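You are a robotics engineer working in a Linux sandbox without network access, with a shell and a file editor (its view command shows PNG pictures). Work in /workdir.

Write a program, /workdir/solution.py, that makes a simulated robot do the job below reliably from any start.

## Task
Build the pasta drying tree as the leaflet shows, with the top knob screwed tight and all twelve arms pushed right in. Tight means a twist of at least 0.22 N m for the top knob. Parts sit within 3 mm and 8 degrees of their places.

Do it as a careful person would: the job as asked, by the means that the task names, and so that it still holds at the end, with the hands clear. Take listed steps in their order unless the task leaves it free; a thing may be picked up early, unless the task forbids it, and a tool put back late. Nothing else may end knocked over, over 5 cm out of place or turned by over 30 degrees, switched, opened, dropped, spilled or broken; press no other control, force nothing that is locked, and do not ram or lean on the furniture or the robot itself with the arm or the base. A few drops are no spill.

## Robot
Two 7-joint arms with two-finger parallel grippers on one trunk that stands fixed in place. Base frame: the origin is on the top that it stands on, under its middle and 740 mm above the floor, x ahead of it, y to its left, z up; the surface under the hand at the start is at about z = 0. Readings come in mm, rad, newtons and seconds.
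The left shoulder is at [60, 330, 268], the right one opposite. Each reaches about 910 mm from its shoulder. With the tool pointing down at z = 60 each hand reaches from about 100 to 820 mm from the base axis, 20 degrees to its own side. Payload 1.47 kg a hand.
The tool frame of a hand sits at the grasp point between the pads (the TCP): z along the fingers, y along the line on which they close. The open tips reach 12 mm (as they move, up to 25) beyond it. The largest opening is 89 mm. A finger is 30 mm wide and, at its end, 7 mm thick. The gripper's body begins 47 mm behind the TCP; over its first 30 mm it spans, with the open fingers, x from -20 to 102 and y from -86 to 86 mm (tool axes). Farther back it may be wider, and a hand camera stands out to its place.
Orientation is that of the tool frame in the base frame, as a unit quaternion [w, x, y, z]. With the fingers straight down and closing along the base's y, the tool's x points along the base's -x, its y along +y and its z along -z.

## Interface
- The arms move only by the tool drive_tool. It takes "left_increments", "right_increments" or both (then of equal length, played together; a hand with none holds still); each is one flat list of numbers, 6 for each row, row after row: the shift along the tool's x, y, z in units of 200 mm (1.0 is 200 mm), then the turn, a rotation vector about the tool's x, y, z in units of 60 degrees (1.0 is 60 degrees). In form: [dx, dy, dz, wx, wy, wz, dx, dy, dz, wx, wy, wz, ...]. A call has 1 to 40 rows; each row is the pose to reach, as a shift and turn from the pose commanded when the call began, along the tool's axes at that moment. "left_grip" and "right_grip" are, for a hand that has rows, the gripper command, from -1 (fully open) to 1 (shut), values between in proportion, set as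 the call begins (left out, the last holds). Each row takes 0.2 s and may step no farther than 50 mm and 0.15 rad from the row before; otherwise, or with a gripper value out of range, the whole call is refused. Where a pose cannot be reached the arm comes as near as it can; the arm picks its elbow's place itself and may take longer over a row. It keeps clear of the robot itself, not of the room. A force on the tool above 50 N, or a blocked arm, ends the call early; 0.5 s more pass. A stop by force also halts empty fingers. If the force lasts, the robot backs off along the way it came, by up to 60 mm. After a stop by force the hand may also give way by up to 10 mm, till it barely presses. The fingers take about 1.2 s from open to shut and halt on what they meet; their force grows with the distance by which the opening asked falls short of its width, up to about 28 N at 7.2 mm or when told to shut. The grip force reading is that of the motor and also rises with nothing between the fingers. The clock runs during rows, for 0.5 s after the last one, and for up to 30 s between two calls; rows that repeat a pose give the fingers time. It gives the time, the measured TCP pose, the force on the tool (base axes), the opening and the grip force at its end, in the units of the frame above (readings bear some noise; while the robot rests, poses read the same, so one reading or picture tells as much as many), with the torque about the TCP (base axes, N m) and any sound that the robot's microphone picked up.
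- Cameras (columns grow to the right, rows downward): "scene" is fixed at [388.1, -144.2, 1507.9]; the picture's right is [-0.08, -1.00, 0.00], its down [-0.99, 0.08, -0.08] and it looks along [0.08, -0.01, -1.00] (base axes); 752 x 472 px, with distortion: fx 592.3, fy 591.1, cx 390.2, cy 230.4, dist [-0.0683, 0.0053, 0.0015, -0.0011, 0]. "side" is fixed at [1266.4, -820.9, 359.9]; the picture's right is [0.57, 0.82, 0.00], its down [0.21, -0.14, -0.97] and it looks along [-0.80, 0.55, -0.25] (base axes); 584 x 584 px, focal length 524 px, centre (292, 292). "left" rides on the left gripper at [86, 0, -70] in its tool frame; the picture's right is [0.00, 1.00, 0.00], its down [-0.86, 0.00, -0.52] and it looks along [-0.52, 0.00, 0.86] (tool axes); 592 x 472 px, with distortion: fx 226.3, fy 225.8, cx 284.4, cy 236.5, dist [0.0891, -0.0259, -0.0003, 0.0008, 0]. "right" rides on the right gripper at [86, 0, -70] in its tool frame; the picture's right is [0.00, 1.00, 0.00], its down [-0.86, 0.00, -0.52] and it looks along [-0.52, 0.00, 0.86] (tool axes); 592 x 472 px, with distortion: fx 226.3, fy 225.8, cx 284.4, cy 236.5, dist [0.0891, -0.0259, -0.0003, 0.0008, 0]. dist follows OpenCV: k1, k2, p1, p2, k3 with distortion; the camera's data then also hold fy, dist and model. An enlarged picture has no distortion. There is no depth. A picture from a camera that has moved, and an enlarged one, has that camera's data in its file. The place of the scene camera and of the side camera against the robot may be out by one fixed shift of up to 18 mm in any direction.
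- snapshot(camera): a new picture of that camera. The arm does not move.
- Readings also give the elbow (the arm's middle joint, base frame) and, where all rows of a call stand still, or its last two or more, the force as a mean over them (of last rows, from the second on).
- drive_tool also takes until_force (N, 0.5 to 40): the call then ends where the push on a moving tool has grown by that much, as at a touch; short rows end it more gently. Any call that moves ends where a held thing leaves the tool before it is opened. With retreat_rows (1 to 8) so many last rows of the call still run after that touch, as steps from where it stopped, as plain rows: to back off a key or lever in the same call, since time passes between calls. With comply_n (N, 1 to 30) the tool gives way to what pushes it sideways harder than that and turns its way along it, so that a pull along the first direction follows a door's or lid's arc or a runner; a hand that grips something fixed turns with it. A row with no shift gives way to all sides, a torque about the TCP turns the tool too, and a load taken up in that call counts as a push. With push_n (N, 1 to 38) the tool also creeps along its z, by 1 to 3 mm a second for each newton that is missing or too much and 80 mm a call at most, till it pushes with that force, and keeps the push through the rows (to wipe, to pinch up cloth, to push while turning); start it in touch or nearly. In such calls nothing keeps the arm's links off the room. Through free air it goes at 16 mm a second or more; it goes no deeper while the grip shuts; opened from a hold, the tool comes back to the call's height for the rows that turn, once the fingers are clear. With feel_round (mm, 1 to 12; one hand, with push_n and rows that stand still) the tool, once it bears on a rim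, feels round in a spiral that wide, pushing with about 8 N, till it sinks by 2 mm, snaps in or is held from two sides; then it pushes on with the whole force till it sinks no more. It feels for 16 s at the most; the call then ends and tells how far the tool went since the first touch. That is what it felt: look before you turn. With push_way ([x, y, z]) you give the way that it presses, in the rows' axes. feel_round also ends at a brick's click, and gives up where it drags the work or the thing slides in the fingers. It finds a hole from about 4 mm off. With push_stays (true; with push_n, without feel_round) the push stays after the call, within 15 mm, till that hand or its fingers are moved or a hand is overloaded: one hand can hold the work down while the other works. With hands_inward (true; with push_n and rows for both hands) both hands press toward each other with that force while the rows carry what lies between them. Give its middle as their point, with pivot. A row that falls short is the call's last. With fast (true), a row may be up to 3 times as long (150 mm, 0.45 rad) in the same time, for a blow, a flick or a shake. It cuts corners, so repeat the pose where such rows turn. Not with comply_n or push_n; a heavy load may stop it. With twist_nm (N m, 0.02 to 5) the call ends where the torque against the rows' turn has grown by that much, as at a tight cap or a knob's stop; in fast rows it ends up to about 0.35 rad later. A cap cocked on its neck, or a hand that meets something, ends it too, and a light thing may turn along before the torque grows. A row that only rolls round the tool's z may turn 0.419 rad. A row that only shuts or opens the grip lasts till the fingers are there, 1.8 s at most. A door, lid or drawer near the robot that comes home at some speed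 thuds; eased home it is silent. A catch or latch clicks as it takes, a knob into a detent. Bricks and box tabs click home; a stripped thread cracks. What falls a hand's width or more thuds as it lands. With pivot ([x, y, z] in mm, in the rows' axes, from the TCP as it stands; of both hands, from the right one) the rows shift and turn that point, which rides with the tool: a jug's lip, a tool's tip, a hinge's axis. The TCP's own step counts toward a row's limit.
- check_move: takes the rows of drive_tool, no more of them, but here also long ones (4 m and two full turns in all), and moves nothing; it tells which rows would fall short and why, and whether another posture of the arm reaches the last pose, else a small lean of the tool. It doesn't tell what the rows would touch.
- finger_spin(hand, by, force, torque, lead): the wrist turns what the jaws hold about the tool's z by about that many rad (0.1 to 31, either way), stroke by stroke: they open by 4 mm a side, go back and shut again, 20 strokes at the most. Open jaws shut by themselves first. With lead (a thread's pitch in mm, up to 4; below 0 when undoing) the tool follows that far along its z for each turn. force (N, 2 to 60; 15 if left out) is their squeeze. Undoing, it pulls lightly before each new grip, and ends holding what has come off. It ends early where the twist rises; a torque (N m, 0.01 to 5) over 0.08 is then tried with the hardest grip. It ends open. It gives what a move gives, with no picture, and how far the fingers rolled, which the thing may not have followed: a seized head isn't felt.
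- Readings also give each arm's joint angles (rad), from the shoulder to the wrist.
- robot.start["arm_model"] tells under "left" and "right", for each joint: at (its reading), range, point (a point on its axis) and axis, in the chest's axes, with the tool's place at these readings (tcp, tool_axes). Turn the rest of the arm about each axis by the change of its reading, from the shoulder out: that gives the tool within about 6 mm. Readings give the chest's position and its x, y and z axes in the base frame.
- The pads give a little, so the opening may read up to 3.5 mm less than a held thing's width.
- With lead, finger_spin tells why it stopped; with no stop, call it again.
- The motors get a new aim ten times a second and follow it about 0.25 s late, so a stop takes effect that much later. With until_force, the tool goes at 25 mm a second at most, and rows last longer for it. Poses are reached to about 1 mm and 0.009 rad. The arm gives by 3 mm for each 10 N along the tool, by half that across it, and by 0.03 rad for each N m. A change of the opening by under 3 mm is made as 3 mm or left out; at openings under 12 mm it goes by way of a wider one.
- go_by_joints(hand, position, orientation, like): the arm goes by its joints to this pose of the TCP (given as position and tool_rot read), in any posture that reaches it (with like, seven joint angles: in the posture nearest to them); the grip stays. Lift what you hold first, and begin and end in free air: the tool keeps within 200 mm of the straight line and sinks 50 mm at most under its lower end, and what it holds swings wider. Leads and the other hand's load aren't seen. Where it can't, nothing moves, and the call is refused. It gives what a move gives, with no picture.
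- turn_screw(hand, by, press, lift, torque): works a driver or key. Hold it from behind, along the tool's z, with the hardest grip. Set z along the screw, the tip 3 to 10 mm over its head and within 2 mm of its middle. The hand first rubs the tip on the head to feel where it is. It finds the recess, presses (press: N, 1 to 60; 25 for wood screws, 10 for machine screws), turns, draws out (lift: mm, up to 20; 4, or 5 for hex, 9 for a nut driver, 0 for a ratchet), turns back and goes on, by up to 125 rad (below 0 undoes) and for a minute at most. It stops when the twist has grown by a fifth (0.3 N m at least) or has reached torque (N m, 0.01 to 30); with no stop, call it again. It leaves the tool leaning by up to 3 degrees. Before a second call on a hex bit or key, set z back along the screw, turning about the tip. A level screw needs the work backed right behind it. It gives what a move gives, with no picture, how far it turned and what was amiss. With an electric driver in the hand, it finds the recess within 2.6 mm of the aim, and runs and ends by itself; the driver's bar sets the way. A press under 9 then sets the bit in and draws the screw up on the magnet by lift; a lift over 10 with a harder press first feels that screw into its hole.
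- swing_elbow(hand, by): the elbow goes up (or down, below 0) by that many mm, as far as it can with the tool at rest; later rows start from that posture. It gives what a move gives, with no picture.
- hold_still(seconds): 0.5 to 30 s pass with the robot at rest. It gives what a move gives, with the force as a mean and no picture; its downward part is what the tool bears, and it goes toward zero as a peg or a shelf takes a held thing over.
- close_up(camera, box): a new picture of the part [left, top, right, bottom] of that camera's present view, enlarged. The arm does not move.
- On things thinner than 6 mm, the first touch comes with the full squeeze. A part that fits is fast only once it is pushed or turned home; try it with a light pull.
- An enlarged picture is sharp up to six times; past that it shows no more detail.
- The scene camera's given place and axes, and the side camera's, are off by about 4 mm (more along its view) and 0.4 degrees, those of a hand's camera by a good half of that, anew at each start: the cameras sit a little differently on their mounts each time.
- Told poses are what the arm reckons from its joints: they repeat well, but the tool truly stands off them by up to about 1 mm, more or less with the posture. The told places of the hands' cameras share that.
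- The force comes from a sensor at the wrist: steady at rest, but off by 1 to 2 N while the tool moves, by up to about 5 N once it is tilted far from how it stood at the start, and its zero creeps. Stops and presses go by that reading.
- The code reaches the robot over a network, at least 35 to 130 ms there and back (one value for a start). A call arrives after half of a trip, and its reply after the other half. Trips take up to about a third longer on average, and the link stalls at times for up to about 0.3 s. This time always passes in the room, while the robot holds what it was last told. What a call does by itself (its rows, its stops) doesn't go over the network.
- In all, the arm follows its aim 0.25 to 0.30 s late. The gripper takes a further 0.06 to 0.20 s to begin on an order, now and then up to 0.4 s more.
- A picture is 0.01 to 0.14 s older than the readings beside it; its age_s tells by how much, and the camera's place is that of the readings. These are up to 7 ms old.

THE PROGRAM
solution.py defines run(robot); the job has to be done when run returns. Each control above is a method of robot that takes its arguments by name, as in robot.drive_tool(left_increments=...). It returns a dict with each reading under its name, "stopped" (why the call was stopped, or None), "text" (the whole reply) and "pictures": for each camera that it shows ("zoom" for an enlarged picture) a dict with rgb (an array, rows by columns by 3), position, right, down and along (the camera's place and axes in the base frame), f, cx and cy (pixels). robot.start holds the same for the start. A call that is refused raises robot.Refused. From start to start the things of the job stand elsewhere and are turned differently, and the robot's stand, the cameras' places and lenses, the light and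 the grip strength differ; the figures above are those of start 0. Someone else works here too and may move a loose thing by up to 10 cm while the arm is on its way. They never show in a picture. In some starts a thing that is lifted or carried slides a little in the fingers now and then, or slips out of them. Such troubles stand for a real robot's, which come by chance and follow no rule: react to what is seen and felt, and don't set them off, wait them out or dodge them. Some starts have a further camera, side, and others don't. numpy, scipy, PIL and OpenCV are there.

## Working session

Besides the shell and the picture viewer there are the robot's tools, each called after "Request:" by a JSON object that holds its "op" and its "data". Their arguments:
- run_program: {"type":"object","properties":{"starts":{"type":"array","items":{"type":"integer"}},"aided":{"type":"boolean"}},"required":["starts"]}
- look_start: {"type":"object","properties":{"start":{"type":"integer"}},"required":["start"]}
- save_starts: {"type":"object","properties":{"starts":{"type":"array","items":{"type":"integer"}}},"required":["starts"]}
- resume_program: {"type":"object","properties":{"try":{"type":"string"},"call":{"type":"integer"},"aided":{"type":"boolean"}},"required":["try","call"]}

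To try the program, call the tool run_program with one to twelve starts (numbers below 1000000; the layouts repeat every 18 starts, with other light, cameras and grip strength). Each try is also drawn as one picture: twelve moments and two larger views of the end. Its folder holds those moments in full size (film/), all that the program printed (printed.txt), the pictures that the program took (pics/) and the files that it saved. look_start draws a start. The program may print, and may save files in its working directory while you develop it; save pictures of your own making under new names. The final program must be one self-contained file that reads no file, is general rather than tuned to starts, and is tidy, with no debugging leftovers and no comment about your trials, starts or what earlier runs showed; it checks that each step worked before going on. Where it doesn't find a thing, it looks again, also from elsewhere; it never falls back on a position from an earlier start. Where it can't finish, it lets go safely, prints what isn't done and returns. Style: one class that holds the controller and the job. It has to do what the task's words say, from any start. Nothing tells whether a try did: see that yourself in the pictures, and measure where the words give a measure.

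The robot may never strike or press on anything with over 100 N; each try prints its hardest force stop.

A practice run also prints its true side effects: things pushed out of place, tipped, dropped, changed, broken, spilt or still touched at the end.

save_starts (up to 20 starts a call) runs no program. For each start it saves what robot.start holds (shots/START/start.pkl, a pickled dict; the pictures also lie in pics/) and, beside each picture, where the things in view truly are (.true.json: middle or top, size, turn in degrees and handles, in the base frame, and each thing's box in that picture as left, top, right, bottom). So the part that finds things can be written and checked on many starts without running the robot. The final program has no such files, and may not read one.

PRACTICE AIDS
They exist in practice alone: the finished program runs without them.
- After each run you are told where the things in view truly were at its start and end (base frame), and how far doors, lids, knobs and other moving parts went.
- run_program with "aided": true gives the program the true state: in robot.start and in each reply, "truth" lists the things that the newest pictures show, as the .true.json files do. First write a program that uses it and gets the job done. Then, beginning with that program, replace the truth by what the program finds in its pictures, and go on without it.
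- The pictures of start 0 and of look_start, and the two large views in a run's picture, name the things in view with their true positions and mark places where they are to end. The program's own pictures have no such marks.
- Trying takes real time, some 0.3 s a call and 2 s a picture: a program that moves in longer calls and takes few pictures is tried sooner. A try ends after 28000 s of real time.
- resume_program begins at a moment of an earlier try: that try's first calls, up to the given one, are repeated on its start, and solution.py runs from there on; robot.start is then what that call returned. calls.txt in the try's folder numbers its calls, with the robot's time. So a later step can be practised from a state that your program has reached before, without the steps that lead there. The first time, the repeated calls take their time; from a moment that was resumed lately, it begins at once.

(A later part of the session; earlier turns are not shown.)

```bash
cd /workdir; cat src/e_see.py src/h_main.py src/z_dev.py; cat build.py
```

```text
    # ----- seeing

    def picture(self, hand, points=None):
        """A picture by a hand's camera: a whole one, or one enlarged around some points."""
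        if points is None:
            picture = self.lens[hand] = self.call('snapshot', camera=hand)['pictures'][hand]
        else:
            at = pixels(dict(self.lens[hand], eye=self.tool(hand) @ self.mount[hand]), points)
            size = np.array(self.lens[hand]['rgb'].shape[1::-1])
            half = np.clip(np.ptp(at, axis=0) / 2 + 14, 42, size / 2)
            centre = np.clip((at.max(0) + at.min(0)) / 2, half, size - half)
            box = np.rint(np.r_[centre - half, centre + half]).tolist()
            picture = self.call('close_up', camera=hand, box=box)['pictures']['zoom']
        half, tip = self.opening(hand) / 2, fingertip(self.opening(hand))
        fingers = np.array([(x, side * y, z, r) for side in (1, -1) for x, y, z, r in
                            [(x, half + 7, tip - back, 8.5) for x in (-7, 7) for back in range(4, 46, 6)]
                            + [(0, half + 18, tip - 52, 20), (0, half / 2 + 46, -48, 22)]])
        fingers[:, :3] = put(self.tool(hand), fingers[:, :3])
        arms = [self.as_capsules(h, self.joints(h))[:21 if h == hand else None, 3:] for h in HANDS]
        return dict(picture, eye=self.tool(hand) @ self.mount.get(hand, CAMERA), blockers=np.vstack([fingers, beads(MAST), *arms]),
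                    log=np.log(cv2.GaussianBlur(np.float32(picture['rgb']), (0, 0), .7) + 25))

    def calibrate(self, hand):
        """Finds the camera's place on the hand from where it shows the open fingers."""
        pictures = [dict(self.picture(hand), eye=CAMERA, blockers=np.zeros((0, 4)))]
        x, share = fit(lambda x: [(FINGERS, shift(*x), picture) for picture in pictures], [2.5] * 3)
        self.log('calibrate', hand, x, share)  #D
        self.mount[hand] = shift(*-x) @ CAMERA
        if share.mean() < .7:
            self.rise([hand], 40)
            raise RuntimeError(f'the {hand} camera does not show the fingers clearly')

    def chart(self, hand, end):
        """Takes two pictures, here and at the pose end, and adds what they show to the map of the room."""
        first = self.picture(hand)
        self.move({hand: end})
        if np.linalg.norm(self.tool(hand)[:3, 3] - end[:3, 3]) < 30:
            points = stereo(first, self.picture(hand))[::2]
            if self.tree is not None:
                points = points[np.linalg.norm((points - self.tree[:3, 3])[:, :2], axis=1) > 210]
            self.cloud = np.vstack([self.cloud, points])
        for h in HANDS:
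            for x, y, _, radius in np.vstack([self.as_capsules(h, self.joints(h))[:, 3:], np.r_[SHOULDER[h], 130]]):
                self.known |= np.hypot(MAP[..., 0] - x, MAP[..., 1] - y) < radius + 30
        heights = height_map(self.cloud, self.known)
        self.room = MAP_CELL * ndimage.distance_transform_edt(heights[..., None] <= np.arange(MAP_SHAPE[2]) * MAP_CELL)
        self.table = hull(level_cells(self.cloud, 0, 12, 1)) & (heights == 0)

    def glance(self, target):
        """Looks down on a place from high up, and notes the parts and the bare table there."""
        options = []
        for hand in (hand for hand in HANDS if not self.held[hand]):
            inward = unit((SHOULDER[hand] + (350, 0, 0) - target) * (1, 1, 0))
            for aside, height in ((0, 600), (130, 560), (260, 520)):
                eye = target + aside * inward + height * UP
                for side in self.random.random() + np.arange(8) * 45 * DEG:
                    T = turn(*np.cross(-UP, unit(target - eye))) @ downward((0, 0, 0), side, 13 * DEG)
                    T = shift(*(eye - put(T, CAMERA[:3, 3]))) @ T
                    poses = [T @ shift(y=-90), T]
                    options.append((self.effort(hand, poses, floors=[330] * 2) + aside / 110, hand, poses))
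        self.unseen[np.linalg.norm(MAP - target, axis=2) < 130] *= .4
        cost, hand, poses = min(options, key=lambda option: option[0], default=(np.inf, None, None))
        self.log('glance', target, hand, cost)  #D
        if cost == np.inf:
            return
        eye = put(poses[1], CAMERA[:3, 3])
        cone = [np.r_[target, target + (eye - target) * part, radius] for part, radius in ((.3, 200), (.9, 60))]
        self.reach(hand, poses, cone, floors=[330] * 2)
        if self.opening(hand) < 85:
            self.grip([hand], 90)
        self.chart(hand, poses[1])
        corners = [(x, y, 100) for x in (-72, 72) for y in (-95, 8)]
        picture = self.picture(hand, put(self.tool(hand) @ self.mount[hand], corners))
        picture['blockers'] = np.vstack([picture['blockers'], beads(self.standing())])
        names = [name for name in LOOKS if name not in self.fitted and (name != 'foot' or self.tree is None)]
        found = find_parts(picture, names, target, 420)
        self.log('  found', [(name, round(share, 2)) for name, _, share in found])  #D
        for name, T, share in found:
            self.note(name, T, share - .5 * (1 - unit(picture['eye'][:3, 3] - middle(name, T))[2]))
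        seen = in_sight(picture, MAP) & (unit(MAP - picture['eye'][:3, 3])[..., 2] < -.75)
        self.unseen *= 1 - .9 * ndimage.uniform_filter(np.float32(ndimage.binary_erosion(seen, iterations=4)), 9)
        if (seen & self.table).sum() > 100:
            tints = tint(picture, MAP)
            self.bare |= seen & (np.abs(tints - np.median(tints[seen & self.table], 0)) < (.4, .15, .15)).all(2)

    def note(self, name, T, certainty):
        """Keeps a part in mind, unless a surer sighting contradicts it."""
        def clashes(other, S, _):
            if other == name != 'arm':
                return True
            core = np.linspace(*put(T, np.outer([.25, .75], UP) * length(name)), 9)
            return np.median(capsule_gaps(core * (1, 1, 0), capsule(other, S)[None] * (1, 1, 0, 1, 1, 0, 1))) < 9

        rivals = [part for part in self.loose if clashes(*part)]
        if all(part[2] <= certainty for part in rivals):
            self.forget(*rivals)
            self.loose.append((name, T, certainty))

    def forget(self, *parts):
        self.loose = [part for part in self.loose if not any(part is gone for gone in parts)]

    def suspect(self, place, radius):
        """Makes the next search begin around a place."""
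        self.unseen = np.maximum(self.unseen, .2 + 6 * (np.linalg.norm((MAP - place)[..., :2], axis=2) < radius))

    def search(self, wanted, looks, sure=0.):
        """Looks over the table till as many of each part are known as wanted; tells whether they are."""
        within = np.min([np.linalg.norm((MAP - SHOULDER[hand])[..., :2], axis=2) for hand in HANDS], 0)
        for look in range(looks + 1):
            if all(sum(part[0] == name and part[2] > sure for part in self.loose) >= n for name, n in wanted.items()):
                return True
            if look < looks:
                need = ndimage.gaussian_filter(self.unseen * self.table * (within < 800) * (within > 80), 11)
                self.glance(MAP[np.unravel_index(np.argmax(need), need.shape)])
        return False

    def find(self, name):
        if not self.search({name: 1}, 9):
            raise RuntimeError(f'the {name} is nowhere to be seen')
        return next(part for part in self.loose if part[0] == name)

    def measure(self, hand, part):
        """Looks closely at a loose part under the hand and returns what is now known of it."""
        def fitted(guess, sigma):
            x, share = fit(lambda x: [(SHAPES[name], lying(name, guess, x), picture)], sigma)
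            return share[0], lying(name, guess, x)

        name, T, _ = part
        around = [rim(bulk(name)[2] + 8, False, 8)[0] + z * UP for z in (-8, length(name) + 8)]
        picture = self.picture(hand, put(T, np.vstack(around)))
        if name in RODS:
            resting = [level(middle(name, T) * (1, 1, 0) + z * UP, T[:3, 2] * (1, 1, 0)) @ shift(z=-length(name) / 2)
                       for z in LOOKS[name][2]]
            fits = [fitted(guess, [6, 6, .04]) for guess in resting]
            leaning = max((fitted(guess, [4, 4, .03, 5, .05]) for _, guess in fits), key=lambda f: f[0])
            fits += [leaning] * int(leaning[0] > max(f[0] for f in fits) + .08)
        else:
            fits = [fitted(T, [6, 6, .06 if name == 'foot' else .3])]
        share, T = max(fits, key=lambda f: f[0])
        self.log('measure', name, middle(name, T), np.degrees([bearing(T[:3, 2 * (name in RODS)]), T[2, 2] * (name in RODS)]), [round(f[0], 2) for f in fits], name in RODS and (round(leaning[0], 2), middle(name, leaning[1])[2].round(1), np.degrees(leaning[1][2, 2]).round(1)), looks_like(picture, name, T, name in RODS))  #D
        self.draw(picture, [(SHAPES[name], T)])  #D
        self.forget(part)
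        if share < .6 or not looks_like(picture, name, T, name in RODS):
            self.suspect(middle(name, part[1]), 130)
            raise RuntimeError(f'the {name} is not where it was')
        self.note(name, T, 2.)
        return self.loose[-1]

    def still_holds(self, hand):
        """Makes sure that the fingers still hold their part."""
        name = self.held[hand][0]
        if abs(self.opening(hand) - GRIPS[name][0]) > 4:
            self.held[hand] = None
            self.suspect(self.tool(hand)[:3, 3], 200)
            raise RuntimeError(f'the {name} is not in the {hand} hand as it should be')

    def check_hold(self, hand, also=np.zeros((0, 3))):
        """Measures how the part sits in the fingers, from a picture that also shows some points. Returns the picture."""
        def moved(x):
            return nudge(np.r_[x[:5], 0]) @ hold @ turn(z=x[5])

        self.still_holds(hand)
        name, hold = self.held[hand]
        near = np.vstack([rim(bulk(name)[2] + 3, False, 8)[0] + z * UP for z in (-3, min(length(name), 40))])
        picture, tool = self.picture(hand, np.vstack([put(self.tool(hand) @ hold, near), also])), self.tool(hand)
        (small, fair), (large, best) = (
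            fit(lambda x: [(SHAPES[name], tool @ moved(x), picture)], sigma, search)
            for sigma, search in (([.5, .3, .5, .004, .003, .06], False), ([3, .4, 3, .005, .06, .1], True)))
        x = large if best[0] > fair[0] + .06 else small
        self.log('  hold', hand, name, small[:3], np.degrees(small[3:]), fair, large[:3], np.degrees(large[3:]), best)  #D
        self.draw(picture, [(SHAPES[name], tool @ moved(x))])  #D
        self.held[hand] = name, moved(x)
        return picture

    def locate(self, hand, picture, shapes, frame, sigma):
        """Corrects a frame by a picture of the shapes that stand in it; sigma is for its shift and its turn."""
        load = [(SHAPES[self.held[hand][0]], self.tool(hand) @ self.held[hand][1], picture)] if self.held[hand] else []

        def scene(x):
            return [(shape, frame @ nudge(x) @ T, picture) for shape, T in shapes] + load

        x, share = fit(scene, sigma)
        self.log('  locate', hand, x[:3], np.degrees(x[3:]), share)  #D
        self.draw(picture, [entry[:2] for entry in scene(x)])  #D
        if share[0] < .45:
            raise RuntimeError('the tree does not look as it should')
        return frame @ shift(*x[:3]) @ turn(z=x[5])

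    def stack(self, above, holes=()):
        """The shape of the trunk as far as it is built, from some height up."""
        solids = [(max(low + SEATS[name][2, 3], above), high + SEATS[name][2, 3], *rest) for name in self.fitted if name != 'wand'
                  for low, high, *rest in SHAPES[name]['solids'] if high + SEATS[name][2, 3] > above]
        return dict(solids=solids, holes=[ARM_HOLES[hole] for hole in holes])

    # ----- the whole job

    def prepare(self):
        """Raises the hands, measures their cameras, maps the room and looks for the parts."""
        if self.room is None:
            goals = {}
            for hand in HANDS:
                out = (self.tool(hand)[:3, 3] - SHOULDER[hand]) * (1, 1, 0)
                goals[hand] = pose(SHOULDER[hand] * (1, 1, 0) + unit(out) * min(np.linalg.norm(out), 560)
                                   + (430 + 30 * self.setbacks) * UP, self.tool(hand)[:3, :3])
            self.move(goals, 35, width=90)
            for hand in HANDS:
                self.calibrate(hand)
            for hand in HANDS:
                self.chart(hand, min((self.tool(hand) @ shift(y=y) for y in (90, -90)),
                                     key=lambda T: np.linalg.norm(T[:3, 3] - SHOULDER[hand])))
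        self.search({name: 12 if name == 'arm' else 1 for name in LOOKS}, 7, .6)
        self.log('loose', sorted((name, middle(name, T).round().tolist(), round(c, 2)) for name, T, c in self.loose))  #D
        self.ready = True

    def steps_left(self):
        """What remains to be done, in the leaflet's order: words and action for each step."""
        steps = [('look for the parts', self.prepare)] * (not self.ready)
        steps += [('stand the foot', self.place_foot)] * (self.tree is None)
        steps += [(f'fit the {name}', partial(self.mount_part, name)) for name in SEATS if name not in self.fitted]
        steps += [('screw the knob tight', self.screw_knob)] * (not self.tight)
        loose = sum(not self.arms.get(hole) for hole in range(12))
        return steps + [(f'push in {loose} arms', self.fit_pair)] * bool(loose)

    def build(self):
        """Works through the steps. One that fails is tried again, several times."""
        while self.steps_left() and self.setbacks < 7:
            words, step = self.steps_left()[0]
            self.checkpoint(words)  #D
            try:
                step()
                self.setbacks = 0
            except (RuntimeError, self.robot.Refused) as trouble:
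                print(f'Could not {words}: {trouble}')
                self.setbacks += 1
        self.finish()
        if self.steps_left():
            print('Not done:', '; '.join(words for words, _ in self.steps_left()))
        else:
            print('The tree is built.')

    def finish(self):
        """Puts down what the hands still hold and takes them clear."""
        for hand in HANDS:
            for _ in range(3):
                try:
                    if self.held[hand] and self.held[hand][0] in self.fitted + ['foot']:
                        self.let_go(hand)
                    elif self.held[hand]:
                        self.set_down(hand, self.handy_places(hand, self.held[hand][0]))
                    if self.tree is not None:
                        self.make_way(hand, np.array([np.r_[self.tree[:3, 3], put(self.tree, 200 * UP), 170]]))
                    break
                except (RuntimeError, self.robot.Refused) as trouble:
                    print(f'Could not clear the {hand} hand: {trouble}')


def run(robot):
    TreeBuilder(robot).build()


import pickle, time, os
np.set_printoptions(legacy='1.25')
np.set_printoptions(precision=2, suppress=True, linewidth=250)


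class Dev(TreeBuilder):
    n = 0

    def call(self, name, **a):
        r = TreeBuilder.call(self, name, **a)
        self.n += 1
        extra = [l for l in r['text'].split('\n') if l and not l.startswith(('left_', 'right_', 'chest', 't:', 'left joints', 'right joints'))]
        if name not in ('snapshot', 'close_up') and (r['stopped'] or extra):
            self.log('  !', name, ' | '.join(e.split('; the commanded')[0] for e in extra)[:200])
        return r

    def log(self, *a):
        print(self.n, round(self.now['t']), *[round(float(v), 2) if isinstance(v, (float, np.floating)) else v for v in a], flush=True)

    def draw(self, picture, entries):
        im = picture['rgb'][..., ::-1].copy()
        for shape, T in entries:
            pts = outline(shape, put(inv(T), picture['eye'][:3, 3]))[0]
            for u in pixels(picture, put(T, pts)):
                cv2.circle(im, (int(round(u[0] * 8)), int(round(u[1] * 8))), 6, (0, 255, 0), -1, cv2.LINE_AA, 3)
        self.drawn = getattr(self, 'drawn', 0) + 1
        cv2.imwrite(f'fit{self.n:04d}_{self.drawn % 10}.jpg', im)

    def checkpoint(self, words):
        self.log('==', words, f'cpu {time.process_time():.0f} real {time.time() - self.t0:.0f}')
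        if STOP and STOP in words:
            raise StopIteration
        D = {k: v for k, v in self.__dict__.items() if k not in ('robot', 'now', 't0')}
        if D['room'] is not None:
            D['room'] = np.float16(D['room'])
        D['cloud'] = np.float32(D['cloud'])
        D['lens'] = {h: dict(p) for h, p in D['lens'].items()}
        D['now'] = {k: v for k, v in self.now.items() if k != 'pictures'}
        pickle.dump(D, open(f'ck{self.n:04d}.pkl', 'wb'))


def run(robot):
    b = Dev(robot)
    b.t0 = time.time()
    if RESUME:
        D = pickle.load(open(RESUME, 'rb'))
        D.pop('now')
        b.__dict__.update(D)
        if b.room is not None:
            b.room = np.float64(b.room)
    try:
        b.build()
    except StopIteration:
        pass
    b.log('end', f'cpu {time.process_time():.0f} real {time.time() - b.t0:.0f}')
"""python3 build.py [final] [stop=words] [resume=ckfile]"""
import sys,re
a=dict((s.split('=',1)+[''])[:2] for s in sys.argv[1:])
src=''.join(open(f'/workdir/src/{n}.py').read() for n in 'a_head b_geom b_parts c_vision c_find c_room d_robot e_see f_job g_arms h_main'.split())
if 'final' in a: src=''.join(l for l in src.splitlines(True) if not l.rstrip().endswith('#D'))
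else: src+=f"\nSTOP={a.get('stop')!r}\nRESUME={a.get('resume')!r}\n"+open('/workdir/src/z_dev.py').read()
compile(src,'solution.py','exec'); open('/workdir/solution.py','w').write(src); print(len(src.splitlines()),'lines')
```

```bash
cd /workdir; cat src/f_job.py
```

```text
    # ----- taking and putting down

    def grips(self, name, T, awkward=False):
        """Poses of the tool in a loose part's frame; awkward ones serve only to bring the part to a better place."""
        if name not in RODS:
            return [downward(UP * GRIPS[name][2], side * 30 * DEG, lean * DEG)
                    for lean in ((0, -25, 25, -45) if awkward else (0,)) for side in range(12)
                    if name != 'foot' or side % 6 in (0, 1, 5)]
        if name == 'arm':
            grip = rod_grip(75, 24.5 - min(middle(name, T)[2] + 1, 9), 0) if awkward else ARM_GRIP
            return [grip, END_FOR_END @ grip]
        along, above = (120, 8) if name == 'post' else (95, 16)
        return [rod_grip(along, max(above, 27 - middle(name, T)[2]), lean * DEG) for lean in (40, 30, 50)]

    def rate_grips(self, hand, part, grips):
        """Lists cost and grip for the ways in which a hand can take a part, best first."""
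        name, T, _ = part
        width, rated = GRIPS[name][1], []
        others = np.array([capsule(*other[:2]) for other in self.loose if other is not part] + [np.r_[[-1e4] * 6, 0]])
        tips = [(x, side * (width / 2 + 5), fingertip(width) - 5) for x in (-9, 0, 9) for side in (1, -1)]
        for i, grip in enumerate(grips):
            at = put(T @ grip, tips)
            cost = (max(0, 13 - capsule_gaps(at, others).min()) / 3) ** 2 + 3 * (i > 0) * (name in ('post', 'wand'))
            if name not in RODS:
                cost += 4 * (1 + (T @ grip)[2, 2]) + 2 * (1 - self.bare[cells_under(at)].mean())
            cost += self.effort(hand, [shift(z=70) @ T @ grip, T @ grip], width=width)
            rated += [(cost, grip)] * int(cost < np.inf)
        return sorted(rated, key=lambda option: option[0])

    def hover(self, hand, part, grip):
        """Brings the open hand over a part and measures that part."""
        name, T, _ = part
        above = shift(z=70) @ T @ grip
        view = [np.r_[middle(name, T), put(above, CAMERA[:3, 3]), 70]]
        if self.opening(hand) > GRIPS[name][1] + 20:
            self.grip([hand], GRIPS[name][1])
        self.reach(hand, [above, T @ grip], view, width=GRIPS[name][1])
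        self.move({hand: above}, width=GRIPS[name][1], rest=2)
        return self.measure(hand, part)

    def take(self, hand, part, grips):
        """Takes the part under the hand, with the one of the grips that is nearest to the hand's pose."""
        name, T, _ = part
        goal = min((T @ grip for grip in grips), key=lambda G: np.linalg.norm(offset(inv(self.tool(hand)) @ G)[3:]))
        if name not in RODS:
            goal = pose(goal[:3, 3], self.tool(hand)[:3, :3])
        self.move({hand: shift(z=42) @ goal})
        if not self.lower(hand, goal, 5):
            self.rise([hand], 1.5)
        short = self.tool(hand)[2, 3] - goal[2, 3]
        if short < 6:
            self.grip([hand], 0, 2)
        self.log('take', hand, name, offset(inv(goal) @ self.tool(hand))[:3], self.opening(hand))  #D
        self.forget(part)
        if short >= 6 or abs(self.opening(hand) - GRIPS[name][0]) > 3.5:
            self.grip([hand], GRIPS[name][1])
            self.rise([hand], 80)
            self.suspect(middle(name, T), 130)
            raise RuntimeError(f'the {hand} hand did not get hold of the {name}')
        hold, self.source[hand] = inv(self.tool(hand)) @ T, T
        centre = (0, 0, np.clip((inv(T) @ goal)[2, 3], 0, length(name)))
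        self.held[hand] = name, shift(y=-put(hold, centre)[1]) @ hold
        if name not in RODS:
            self.bare[np.linalg.norm(MAP - T[:3, 3], axis=2) < bulk(name)[2] + 20] = True
        if name != 'foot':
            self.rise([hand], 12, 6)
            self.rise([hand], 70)
            self.still_holds(hand)

    def let_go(self, hand, back=0., up=75.):
        """Opens the fingers and takes them clear: back along themselves, then up."""
        self.grip([hand], GRIPS[self.held[hand][0]][1], 1)
        self.held[hand] = None
        if back:
            self.move({hand: self.tool(hand) @ shift(z=-back)}, 15, 0)
        self.rise([hand], up, 15)

    def set_down(self, hand, places):
        """Puts the held part at the handiest of some places, else back where it was; returns the place."""
        name, hold = self.held[hand]
        place = min([self.source[hand]] * (not places) + places, key=lambda T: self.effort(hand, [shift(z=80) @ T @ inv(hold), T @ inv(hold)]))
        self.reach(hand, [shift(z=80) @ place @ inv(hold), place @ inv(hold)])
        self.check_hold(hand)
        goal = place @ inv(self.held[hand][1])
        self.move({hand: shift(z=30) @ goal})
        self.lower(hand, shift(z=-1.5) @ goal, 3)
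        self.let_go(hand)
        self.note(name, place, 2.)
        return place

    def free_places(self, radius, ignore=()):
        """The places where a disc could stand on the bare table, if some parts were gone."""
        bare = self.bare.copy()
        for part in self.loose:
            gaps = capsule_gaps(MAP, capsule(*part[:2])[None] * (1, 1, 0, 1, 1, 0, 1))
            if any(part is gone for gone in ignore):
                bare |= gaps < 20
        for part in self.loose:
            if not any(part is gone for gone in ignore):
                bare &= capsule_gaps(MAP, capsule(*part[:2])[None] * (1, 1, 0, 1, 1, 0, 1)) > 4
        bare = ndimage.median_filter(bare, 3) & ndimage.binary_erosion(self.table, iterations=2)
        if self.tree is not None:
            bare &= np.linalg.norm(MAP - self.tree[:3, 3] * (1, 1, 0), axis=2) > 110
        return ndimage.distance_transform_edt(bare) * MAP_CELL > radius

    def handy_places(self, hand, name, avoid=None):
        """Some poses on the bare table for a part, well within a hand's reach."""
        free = self.free_places(38 if name in RODS else 52)
        if avoid is not None:
            free &= np.linalg.norm(MAP - avoid, axis=2) > 140
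        spots, places = MAP[free], []
        cost = np.abs(np.linalg.norm((spots - SHOULDER[hand])[:, :2], axis=1) - 420) + np.maximum(0, 250 - spots[:, 0])
        for at in spots[np.argsort(cost + 80 * self.random.random(len(cost)))]:
            for angle in np.arange(6) * 60 * DEG + self.random.random():
                T = (level(at + bulk(name)[2] * UP, heading(angle)) @ shift(z=-length(name) / 2) if name in RODS
                     else shift(*at) @ turn(z=angle))
                places += [T] * bool(free[cells_under(put(T, np.linspace(0, length(name), 9)[:, None] * UP))].all())
            if len(places) >= 18:
                break
        return places

    def holder(self, name):
        return next((hand for hand in HANDS if self.held[hand] and self.held[hand][0] == name), None)

    def fetch(self, name, awkward=False, then=lambda hand: 0):
        """Takes a part with the hand that suits it and what follows; returns that hand, or None if neither can."""
        if self.holder(name):
            return self.holder(name)
        part = self.find(name)
        options = [(cost + then(hand), hand, grip) for hand in HANDS if not self.held[hand]
                   for cost, grip in self.rate_grips(hand, part, self.grips(*part[:2], awkward))[:1]]
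        cost, hand, grip = min(options, key=lambda option: option[0], default=(np.inf, None, None))
        self.log('fetch', name, [(h, round(c, 1)) for c, h, _ in options])  #D
        if cost == np.inf:
            return None
        part = self.hover(hand, part, grip)
        self.take(hand, part, self.grips(*part[:2], awkward))
        return hand

    def move_aside(self, name, avoid=None):
        hand = self.fetch(name, True)
        if not hand:
            raise RuntimeError(f'the {name} is out of reach')
        self.set_down(hand, self.handy_places(hand, name, avoid))

    # ----- the foot and the trunk

    def choose_site(self, foot):
        """A place for the tree at which the hands can face each other over a wide enough angle."""
        here = foot[1][:3, 3] * (1, 1, 0)
        movable = [part for part in self.loose if part[0] not in RODS]
        places = np.vstack([here, MAP[::2, ::2][self.free_places(98, movable)[::2, ::2]]])
        reach = np.array([np.linalg.norm((places - SHOULDER[hand])[:, :2], axis=1) for hand in HANDS])
        toil = np.linalg.norm(places - here, axis=1) / 400 + 2.5 * (places != here).any(1) + sum(
            np.linalg.norm(places - T[:3, 3], axis=1) < 105 + bulk(name)[2] for name, T, _ in movable if name != 'foot') * (places != here).any(1)
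        guess = toil + (np.maximum(0, 330 - reach.min(0)) + np.maximum(0, reach.max(0) - 720) + np.maximum(0, 280 - places[:, 0])) / 40
        rated = []
        for i in np.argsort(guess):
            if len(rated) < 8 and all(np.linalg.norm(places[i] - place) > 35 for _, place in rated):
                ease = self.facing_costs(places[i])
                rated.append((ndimage.maximum_filter1d(ndimage.median_filter(ease, 3), 6, mode='constant', cval=np.inf).min() + toil[i], places[i]))
                self.log('site', places[i], rated[-1][0], toil[i], ease.round(1))  #D
                if rated[0][0] < 4:
                    break
        return min(rated, key=lambda option: option[0])[1]

    def place_foot(self):
        if not self.holder('foot'):
            foot = self.find('foot')
            self.site = self.choose_site(foot)
            if np.linalg.norm(self.site[:2] - foot[1][:2, 3]) < 5:
                self.forget(foot)
                self.tree = foot[1]
                return
            for name, T, _ in self.loose:
                if name not in RODS + ('foot',) and np.linalg.norm(self.site - T[:3, 3]) < 105 + bulk(name)[2]:
                    self.move_aside(name, self.site)
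        hand = self.fetch('foot', True)
        if not hand:
            raise RuntimeError('the foot is out of reach')
        start = self.tool(hand) @ self.held[hand][1]
        here = start[:3, 3] * (1, 1, 0)
        posts = np.array([(0, 0, 0, 0, 0, 0, 55)] + [np.r_[np.tile(SHOULDER[h] * (1, 1, 0), 2), 64] for h in HANDS])
        ways = [np.vstack([np.linspace(here, via, 12), np.linspace(via, self.site, 12)])
                for via in [(here + self.site) / 2] + [here + 150 * heading(k * 15 * DEG) for k in range(24)]]
        way = max(ways, key=lambda way: min(capsule_gaps(way[3:], posts).min(), 110) - np.linalg.norm(way[12] - self.site) / 100)
        height = 8 if self.free_places(80)[cells_under(way)].all() else 40
        self.make_way(OTHER[hand], np.array([np.r_[place, place + 400 * UP, 130] for place in way[::4]]))
        self.rise([hand], height, 5)
        for place in (way[12], self.site):
            self.still_holds(hand)
            self.move({hand: shift(*(place - (self.tool(hand) @ self.held[hand][1])[:3, 3]) * (1, 1, 0)) @ self.tool(hand)}, 15)
        self.still_holds(hand)
        self.lower(hand, shift(z=-height - 3) @ self.tool(hand), 14)
        T = self.tool(hand) @ self.held[hand][1]
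        self.let_go(hand)
        self.tree = self.measure(hand, ('foot', shift(*T[:2, 3]) @ turn(z=bearing(T[:3, 0])), 1))[1]
        self.forget(self.loose[-1])

    def seatings(self, name, hold):
        """For each turn in which a part fits: that turn, and the tool's poses on the way there."""
        entry = 44 if name in RODS else 294
        heights = np.array([entry + (60 if name in RODS else 65), entry + 30, SEATS[name][2, 3] + 6 * (name == 'cherry')])
        count = 6 if name in ('post', 'cherry', 'walnut') else 12
        for spin in np.arange(count) * 2 * np.pi / count:
            poses = [self.tree @ shift(SEATS[name][0, 3], 0, z) @ turn(z=spin) @ inv(hold) for z in heights]
            yield spin, poses + [poses[-1] @ shift(z=-55)] * (name in RODS)

    def seating_effort(self, hand, name, hold, poses):
        """The cost of fitting a part by some poses; the wand's fingers have to pass the post."""
        cost = self.effort(hand, poses, load=(name, hold))
        if name == 'wand':
            cost += 6 * max(0, .3 + poses[-1][:3, 2] @ self.tree[:3, 0])
        return cost

    def mount_part(self, name):
        """Puts one of the trunk's parts in its place. The knob stays in the fingers."""
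        def then(hand):
            hold = inv(self.grips(name, shift(z=22))[0])
            return min(self.seating_effort(hand, name, hold, poses) for _, poses in self.seatings(name, hold))

        hand = self.fetch(name, then=then)
        if not hand:
            self.move_aside(name)
            hand = self.fetch(name, then=then)
        if not hand:
            raise RuntimeError(f'the {name} is out of reach')
        hold = self.held[hand][1]
        spin, poses = min(self.seatings(name, hold), key=lambda option: self.seating_effort(hand, name, hold, option[1]))
        entry = shift(SEATS[name][0, 3], 0, 44 if name in RODS else 294)
        self.reach(hand, poses, [np.r_[put(self.tree @ entry, (0, 0, 0)), put(poses[0], CAMERA[:3, 3]), 50]])
        if not any(self.slide_in(hand, name, entry, spin, aside) for aside in (0, 0, 1.5, -1.5)):
            self.rise([hand], 60, 15)
            raise RuntimeError(f'the {name} does not go in')
        if name == 'post':
            self.drop_post(hand)
        elif name != 'knob':
            self.let_go(hand, *((55, 40) if name in RODS else (0, 365 - self.tool(hand)[2, 3])))
        self.fitted.append(name)

    def slide_in(self, hand, name, entry, spin, aside):
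        """Aims the held part at its place, or a little beyond as the camera sees it, and lowers it till it is in."""
        def tool_at(height):
            return frame @ shift(z=height) @ turn(z=spin) @ inv(self.held[hand][1])

        frame = self.tree @ entry
        self.move({hand: tool_at(14 if name in RODS else 65)}, 15)
        if name == 'post':
            shapes, shown, sigma = [(SHAPES['foot'], inv(entry))], (26, -26, 4), [6, 6, .5, 1e-4, 1e-4, .08]
        elif name == 'wand':
            shapes, shown, sigma = [(CUP, shift(z=-26))], (20, -26, 4), [4, 4, .5, 1e-4, 1e-4, 1e-4]
        else:
            shapes, shown, sigma = [(self.stack(185), inv(entry))], (30, -75, 4), [4, 4, .5, .01, .01, .05]
        points = put(frame, np.vstack([rim(shown[0], False, 8)[0] + z * UP for z in shown[1:]]))
        picture = self.check_hold(hand, points)
        frame = self.locate(hand, picture, shapes, frame, sigma)
        if name != 'wand':
            self.tree = frame @ inv(entry)
            self.tree[2, 3] = 0
        frame = shift(*aside * unit((frame - picture['eye'])[:3, 3] * (1, 1, 0))) @ frame
        self.move({hand: tool_at(10)}, 15, 0)
        self.move({hand: tool_at(4)}, 4)
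        self.tare([hand])
        seat = SEATS[name][2, 3] - entry[2, 3] + {'cherry': 6, 'knob': 7.5}.get(name, 0)
        hold, frames = self.held[hand][1], {hand: frame @ turn(z=spin)}
        for _ in range(4):
            careful = (0, 100) if name in RODS + ('knob',) else (-seat - 16, 100)
            self.lower(hand, frames[hand] @ shift(z=seat - 2 * (name != 'cherry')) @ inv(hold), 5, careful)
            height = (inv(frame) @ self.tool(hand) @ hold)[2, 3]
            self.log('seat', name, height, height - seat, self.force(hand))  #D
            if height < (-7 if name == 'post' else seat + 2.5):
                return True
            if not self.wriggle(frames, {hand: hold}, height - 2.5):
                break
        self.press(frames, {hand: hold}, 0)
        return False

    def wriggle(self, frames, holds, floor):
        """Turns a part that is stuck to and fro under a light push; tells whether it sank to floor."""
        hand, = frames
        twists = [side * (base + step) for base in range(0, 6 + 12 * min(self.setbacks, 2), 6)
                  for side in (1, -1) for step in (3, 6)]
        for change in np.diff([0] + twists) * DEG:
            if self.press(frames, holds, 6, floor)[0][0] < floor:
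                return True
            turned = frames[hand] @ turn(z=change)
            self.move({hand: turned @ inv(frames[hand]) @ self.tool(hand)})
            frames[hand] = turned
        return self.press(frames, holds, 6, floor)[0][0] < floor

    def drop_post(self, hand):
        """Lets the post, which a firm grip would jam, slide home by its weight, and makes sure that it did."""
        gripping = self.tool(hand)
        self.grip([hand], 34, 2)
        self.let_go(hand, 55, 40)
        picture = self.picture(hand, put(self.tree, [(x, y, z) for x in (-20, 20) for y in (-20, 20) for z in (35, 250)]))
        x, share = fit(lambda x: [(SHAPES['post'], self.tree @ SEATS['post'] @ nudge(x), picture)], [2, 2, 8, .015, .015, .05])
        self.log('post stands', x[:3], np.degrees(x[3:]), share)  #D
        self.draw(picture, [(SHAPES['post'], self.tree @ SEATS['post'] @ nudge(x))])  #D
        if share[0] < .4:
            self.suspect(self.tree[:3, 3], 250)
            raise RuntimeError('the post does not stand')
        if x[2] > 4:
            self.move({hand: gripping @ shift(z=-40)})
            self.move({hand: gripping}, 10)
            self.grip([hand], 0, 1)
            self.held[hand] = 'post', inv(self.tool(hand)) @ self.tree @ SEATS['post'] @ nudge(x)
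            self.rise([hand], 60, 8)
            raise RuntimeError('the post is stuck')

    def twist(self, hand):
        """The torque that holds the tool back from turning clockwise."""
        return -np.array(self.now[hand + '_torque']) @ self.tool(hand)[:3, 2]

    def screw_knob(self):
        """Turns the knob down in strokes till it is tight."""
        hand = self.holder('knob')

        def roll(angle, step, lead=0., rest=0, **options):
            start, n = self.tool(hand), int(abs(angle) / step) + 1
            rows = [start @ shift(z=lead * angle * i / n / (2 * np.pi)) @ turn(z=angle * i / n) for i in range(1, n + 1)]
            return self.drive({hand: rows + rows[-1:] * rest}, **options)

        for stroke in range(24):
            if stroke:
                self.grip([hand], 48)
                roll(-2.2 - self.joints(hand)[6], .4)
                self.grip([hand], 0, 1)
                if abs(self.opening(hand) - GRIPS['knob'][0]) > 4:
                    self.fitted.remove('knob')
                self.still_holds(hand)
            zero = self.twist(hand)
            free = roll(max(2.2 - self.joints(hand)[6], .5), .25, 1.25, twist_nm=.12)
            self.log('stroke', stroke, self.tool(hand)[:3, 3], self.joints(hand), self.force(hand), round(self.twist(hand) - zero, 3), self.opening(hand), self.now['stopped'])  #D
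            if not free:
                for _ in range(12):
                    roll(.02, .03, rest=2)
                    self.log('   ', round(self.twist(hand) - zero, 3), self.joints(hand)[6], self.tool(hand)[2, 3])  #D
                    if self.twist(hand) - zero > .32:
                        self.tight = True
                        self.let_go(hand, up=60)
                        return
        raise RuntimeError('the knob does not get tight')
```

```bash
cd /workdir; cat src/g_arms.py; cat dev/dv.py; cat tmp/ed.py
```

```text
    # ----- the arms

    def rack_arm(self, hand, user):
        """Lays the held arm into an empty place of a rack, from where the hand named user can take it."""
        def effort(T):
            return min([cost for cost, _ in self.rate_grips(user, ('arm', T, 0), self.grips('arm', T))], default=np.inf)

        slots = sorted(self.slots, key=effort)
        slots = [T for T in slots if effort(T) < np.inf and effort(T) < effort(slots[0]) + 3]
        if not slots:
            self.set_down(hand, self.handy_places(user, 'arm'))
            return
        place = self.set_down(hand, slots + [T @ END_FOR_END for T in slots])
        self.slots = [T for T in self.slots if np.linalg.norm(middle('arm', T) - middle('arm', place)) > 10]

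    def fetch_arm(self, hand):
        """Takes an arm out of a rack. One that lies elsewhere or too far away is first brought to a rack."""
        def farness(part):
            return np.subtract(*(np.linalg.norm(middle(*part[:2]) - SHOULDER[h]) for h in (hand, OTHER[hand])))

        for _ in range(4):
            share = sum(hole not in self.arms or hole + 6 not in self.arms for hole in range(6))
            options = []
            for rank, part in enumerate(sorted((part for part in self.loose if part[0] == 'arm'), key=farness)):
                for taker in (h for h in HANDS if not self.held[h] and (rank < share or not options)):
                    direct = taker == hand and racked(part[1])
                    toil = rank / 4 + 12 * (not direct) + 8 * (taker != hand) + 20 * max(0, .8 - part[2])
                    if toil < min([option[0] for option in options], default=np.inf):
                        rated = self.rate_grips(taker, part, self.grips(*part[:2], not racked(part[1])))
                        options += [(cost + toil, taker, part, grip) for cost, grip in rated[:1]]
            if not options:
                raise RuntimeError(f'there is no arm for the {hand} hand')
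            _, taker, guess, grip = min(options, key=lambda option: option[0])
            self.log('fetch_arm', hand, taker, middle(*guess[:2]), [round(o[0], 1) for o in options])  #D
            part = self.hover(taker, guess, grip)
            if racked(part[1]) == racked(guess[1]):
                self.take(taker, part, self.grips(*part[:2], not racked(part[1])))
                if racked(part[1]):
                    self.slots.append(level(middle(*part[:2]) * (1, 1, 0) + 22 * UP, part[1][:3, 2] * (1, 1, 0)) @ shift(z=-75))
                    if taker == hand:
                        return
                self.rack_arm(taker, hand)
        raise RuntimeError(f'the {hand} hand did not get an arm')

    def plan_pair(self, tree, hole, angle=0., samples=90):
        """The cost and the postures for both hands to fill a pair of holes, or to turn the tree by its arms."""
        rims = [put(tree, rim(158, False, 12)[0] + z * UP) for z in (223, 271)[:2 - hole % 2]]
        things = np.vstack([capsule(name, tree @ SEATS[name]) for name in SEATS]
                           + [np.c_[ring, np.roll(ring, 1, 0), np.full(12, 8)] for ring in rims])
        stages = [(70, 45, 0), (0, HOME, 0)] + ([(0, HOME, angle / 2), (0, HOME, angle)] if angle else [(0, 105, 0)])
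        found = []
        for hand, end in pair(hole).items():
            poses = [tree @ turn(z=spin) @ hole_frame(end) @ shift(0, up, out) @ ARM_GRIP for up, out, spin in stages]
            cost, ways = self.distinct(hand, *self.postures(hand, poses, things, samples=samples, width=24), 14, .02)
            if not len(cost):
                return np.inf, None
            centres, radii = (part[..., 7:len(ARM_BALLS), :] for part in np.split(
                np.array([[self.as_capsules(hand, q)[:, 3:] for q in way] for way in ways]), [3], axis=3))
            found.append((cost, ways, centres, radii[0, 0, :, 0]))
        (cost_l, ways_l, centres_l, radii_l), (cost_r, ways_r, centres_r, radii_r) = found
        apart = np.linalg.norm(centres_l[:, None, :, :, None] - centres_r[None, :, :, None], axis=-1)
        gap = (apart - radii_l[:, None] - radii_r).min((2, 3, 4))
        cost = np.where(gap > 25, np.maximum(cost_l[:, None], cost_r) + (np.maximum(0, 60 - gap) / 18) ** 2, np.inf)
        i, j = np.unravel_index(np.argmin(cost), cost.shape)
        return cost[i, j], {'left': ways_l[i], 'right': ways_r[j]}

    def facing_costs(self, site):
        """The cost of filling a pair of holes at a site, for each of the facings."""
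        return np.array([self.plan_pair(shift(*site) @ turn(z=facing), 0, samples=45)[0] for facing in FACINGS])

    def open_holes(self):
        """The holes of the pairs that are not done: those of the lower hub as long as it has any."""
        holes = [hole for hole in range(12) if not all(self.arms.get(end) for end in pair(hole).values())]
        return [hole for hole in holes if hole % 2] or holes

    def choose_pair(self):
        """The right hand's hole of the pair to be filled next. Turns the tree if no pair is handy."""
        if self.ease is None:
            self.ease = np.minimum(self.facing_costs(self.tree[:3, 3]), 50)
            self.log('ease', self.ease.round(1))  #D

        def ease(hole, angle=0.):
            return np.interp(wrap(bearing(self.tree[:3, 0]) + angle + hole * 30 * DEG), FACINGS, self.ease, 50, 50)

        for _ in range(3):
            holes = [hole for hole in self.open_holes()
                     if not any(self.held[hand] and end in self.arms for hand, end in pair(hole).items())]
            begun = [hole for hole in holes if any(end in self.arms for end in pair(hole).values())]
            best = min(begun or holes, key=ease)
            done = [hole for hole in range(12) if all(self.arms.get(end) for end in pair(hole).values())]
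            handles = [hole for hole in done if hole % 2 == 0] or done
            if ease(best) < self.ease.min() + 2.5 or any(self.held.values()):
                break
            later = [hole for hole in range(12) if hole not in done]
            options = sorted((max(ease(hole), ease(hole, angle)) + min(ease(h, angle) for h in begun or holes) + abs(angle)
                              - sum(ease(h, angle) < self.ease.min() + 2.5 for h in later), hole, angle)
                             for hole in handles for angle in np.r_[-90:-5:10, 10:95:10] * DEG
                             if min(ease(h, angle) for h in begun or holes) < ease(best) - 1)
            option = next((option for option in options[:8] if self.plan_pair(self.tree, *option[1:])[0] < ease(best) + 3), None)
            if option is None:
                break
            self.turn_tree(*option[1:])
        self.log('pair', best, round(np.degrees(wrap(bearing(self.tree[:3, 0]) + best * 30 * DEG))), ease(best))  #D
        return best

    def face_pair(self, hole, angle=0.):
        """Brings the hands to two opposite holes, and returns these holes' frames as each hand's camera shows them."""
        cost, ways = self.plan_pair(self.tree, hole, angle)
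        self.log('face', hole, np.degrees(angle), cost)  #D
        if cost == np.inf or not any(self.enter(hand, ways[hand]) and self.travel(OTHER[hand], ways[OTHER[hand]][0])
                                     for hand in HANDS):
            raise RuntimeError('the hands found no way to the tree')
        empty = [hand for hand in HANDS if not self.held[hand]]
        if empty:
            self.grip(empty, 34)
        self.move({hand: self.tree @ hole_frame(end) @ (shift(z=45) if self.held[hand] else shift(0, 45, 25)) @ ARM_GRIP
                   for hand, end in pair(hole).items()}, 15)
        hub = shift(z=hole_frame(hole)[2, 3])
        holes = range(hole % 2, 12, 2)
        shapes = [(self.stack(hub[2, 3] - 20, [h for h in holes if h not in self.arms]), inv(hub))]
        shapes += [(SHAPES['arm'], inv(hub) @ hole_frame(h) @ shift(z=HOME)) for h in holes if h in self.arms]
        trees = {}
        for hand, end in pair(hole).items():
            points = put(self.tree @ hub, np.vstack([rim(36, False, 8)[0] + z * UP for z in (-16, 16)]))
            picture = self.check_hold(hand, points) if self.held[hand] else self.picture(
                hand, np.vstack([points, put(self.tree @ hole_frame(end), 170 * UP)]))
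            trees[hand] = self.locate(hand, picture, shapes, self.tree @ hub, [4, 4, .5, .01, .01, .05]) @ inv(hub)
        self.tree = trees['left'] @ nudge(offset(inv(trees['left']) @ trees['right']) / 2)
        self.tree[2, 3] = 0
        frames = {hand: trees[hand] @ hole_frame(end) for hand, end in pair(hole).items()}
        if empty:
            self.move({hand: frames[hand] @ shift(0, 25, HOME) @ ARM_GRIP for hand in empty})
            self.move({hand: frames[hand] @ shift(z=HOME) @ ARM_GRIP for hand in empty}, 5, until_force=4)
            self.tare(empty)
            self.grip(empty, 0, 1)
        return frames

    def turn_tree(self, hole, angle):
        """Turns the tree where it stands, by two opposite arms."""
        self.face_pair(hole, angle)
        before = {hand: self.tool(hand) for hand in HANDS}
        if all(abs(self.opening(hand) - 12) < 3.5 for hand in HANDS):
            turns = [self.tree @ turn(z=a) @ inv(self.tree) for a in np.linspace(0, angle, int(abs(angle) / .04) + 2)[1:]]
            self.drive({hand: [T @ before[hand] for T in turns + turns[-1:]] for hand in HANDS}, until_force=12)
        turned = np.mean([offset(self.tool(hand) @ inv(before[hand]))[5] for hand in HANDS])
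        self.tree = self.tree @ turn(z=turned)
        self.log('turned', np.degrees([angle, turned]), self.force('left'), self.force('right'))  #D
        self.grip(HANDS, 34, 1)
        self.rise(HANDS, 75, 15)
        if abs(turned) < abs(angle) / 2:
            raise RuntimeError('the tree does not turn')

    def fit_pair(self):
        """Fills two opposite holes at once, so that the two pushes cancel and the tree stays standing."""
        missing = 12 - len(self.arms) - sum(map(bool, self.held.values()))
        if not self.search({'arm': missing}, 1):
            self.search({'arm': min(missing, 2)}, 8)
        hole = self.choose_pair()
        for hand, end in pair(hole).items():
            if end not in self.arms and not self.held[hand]:
                self.fetch_arm(hand)
        frames = self.face_pair(hole)
        new = [hand for hand in HANDS if self.held[hand]]
        holds = {hand: self.held[hand][1] if hand in new else inv(self.tool(hand)) @ frames[hand] @ shift(z=HOME) for hand in HANDS}
        for hand in new:
            frames[hand] = shift(z=(0, 0, 1.2, -1.2, 2, -2)[self.setbacks % 6]) @ frames[hand]
        if new:
            self.move({hand: frames[hand] @ shift(z=33) @ inv(holds[hand]) for hand in new}, 6)
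            self.tare(new)
        self.press(frames, holds, 24, 2 * HOME - 8)
        pulls = self.press(frames, holds, -3)[1]
        for (hand, end), pull in zip(pair(hole).items(), pulls):
            if hand in new and pull < -1.6:
                self.held[hand], self.arms[end] = None, False
        missed = [hand for hand in HANDS if self.held[hand]]
        if len(missed) < 2:
            self.grip([hand for hand in HANDS if hand not in missed], 34, 1)
        if missed:
            self.move({hand: frames[hand] @ shift(z=48) @ inv(holds[hand]) for hand in missed}, 6)
            self.rise(HANDS, 75, 15)
            raise RuntimeError('an arm did not go into its hole')
        self.move({hand: frames[hand] @ shift(z=32) @ END_PUSH for hand in HANDS}, 15, 0)
        self.grip(HANDS, 0)
        self.tare(HANDS)
        holds = dict.fromkeys(HANDS, inv(END_PUSH))
        radii, pushes = self.press(frames, holds, 32 + 4 * min(self.setbacks, 2), 2 * HOME - 8)
        self.press(frames, holds, 0)
        self.move({hand: frames[hand] @ shift(0, 5, 40) @ END_PUSH for hand in HANDS}, 10, 0)
        self.rise(HANDS, 70)
        self.log('pressed', radii, radii.sum(), pushes)  #D
        if radii.sum() > 2 * HOME + 4 or pushes.min() < 28:
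            raise RuntimeError('two arms are not right in')
        self.arms.update(dict.fromkeys(pair(hole).values(), True))
"""offline helpers"""
import sys,pickle,glob,json,time
import numpy as np, cv2
np.set_printoptions(precision=2,suppress=True,linewidth=220)
def load(*files):
    g={}
    for f in files: exec(compile(open('/workdir/src/'+f).read(),f,'exec'),g)
    return g
def truth(s):
    T={}
    for f in glob.glob(f'/workdir/shots/{s%18}/pics/*.true.json'):
        for t in json.load(open(f))['things']: T[(t['name'],tuple(t['centre']))]=t
    return list(T.values())
def pictures(g,s,kind=None):
    """survey pictures of run 013 with calibrated mounts"""
    from types import SimpleNamespace as NS
    G=NS(**g); D=pickle.load(open(f'/workdir/runs/013_start{s}/survey.pkl','rb')); out=[]; M={}
    fb=np.array([(x,sd*51,z,9) for x in(-6,6) for sd in(1,-1) for z in range(-22,14,6)]+[(0,sd*y,z,r) for sd in(1,-1) for y,z,r in((58,-32,20),(70,-48,22))],float)
    for d in D:
        p=d['p']; p['log']=np.log(cv2.GaussianBlur(p['rgb'].astype(np.float32),(0,0),.7)+25); h=d['h']
        if h not in M:
            q=dict(p,eye=G.CAMERA,blockers=np.zeros((0,4))); x,_=G.fit(lambda x:[(G.FINGERS,G.shift(*x),q)],[2,2,2]); M[h]=G.shift(*-x)@G.CAMERA
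        u,_,v=np.linalg.svd(np.c_[p['right'],p['down'],p['along']]); p['told']=G.pose(p['position'],u@v)
        p['eye']=d['T']@M[h]; B=[np.c_[G.put(d['T'],fb[:,:3]),fb[:,3]]]
        for k in G.HANDS:
            t=G.ARM_BALLS*[1,1,G.MIRROR[k][0],1,1]
            t=t[t[:,0]<7] if k==h else np.vstack([t,[(7,0,50,-15,30),(7,0,-50,-15,30)]])
            P,R=G.link_frames(k,d['q'][k]); l=t[:,0].astype(int); B.append(np.c_[P[0,l]+np.einsum('kij,kj->ki',R[0,l],t[:,1:4]),t[:,4]])
        B+=[np.linspace(m[[0,1,2,6]],m[3:],n) for m,n in zip(G.MAST,(2,4,14,5))]
        p['blockers']=np.vstack(B); p['kind']=d['kind']; p['h']=h
        if kind in(None,d['kind']): out.append(p)
    return out
def true_parts(g,s):
    from types import SimpleNamespace as NS
    G=NS(**g); out=[]
    for t in truth(s):
        n=t['name']; c=np.array(t['centre']); a=t['yaw']*G.DEG
        if 'arm' in n: u=G.heading(a); out.append(('arm',G.level(c-75*u,u)))
        elif 'post' in n or 'wand' in n: u=G.heading(a+np.pi/2); out.append((n.split()[1],G.level(c-t['size'][2]/2*u,u)))
        else: out.append(('foot' if 'foot' in n else 'spacer' if 'spacer' in n else n.split()[0],G.shift(c[0],c[1],0)@G.turn(z=a-(30*G.DEG if 'foot' in n else 0))))
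    return out
STARTS=[18,19,20,21,22,23,24,25,26,27,28,35]
def sub(f,a,b):
    f='/workdir/src/'+f; s=open(f).read(); assert s.count(a)==1,(f,s.count(a),a); open(f,'w').write(s.replace(a,b))
def method(f,name,new):
    """replaces a def (method or function) by new text"""
    import re
    f='/workdir/src/'+f; s=open(f).read()
    m=re.search(r'^( *)def '+name+r'\(',s,re.M); assert m,name
    e=re.compile(r'\n\n+(?='+(' {0,%d}'%len(m[1]))+r'\S)').search(s,m.end())
    end=e.start()+1 if e else len(s)
    new=new.strip('\n')
    if new: s=s[:m.start()]+new+'\n'+s[end:]
    else: s=s[:m.start()-1]+s[end:]
    open(f,'w').write(s)
```

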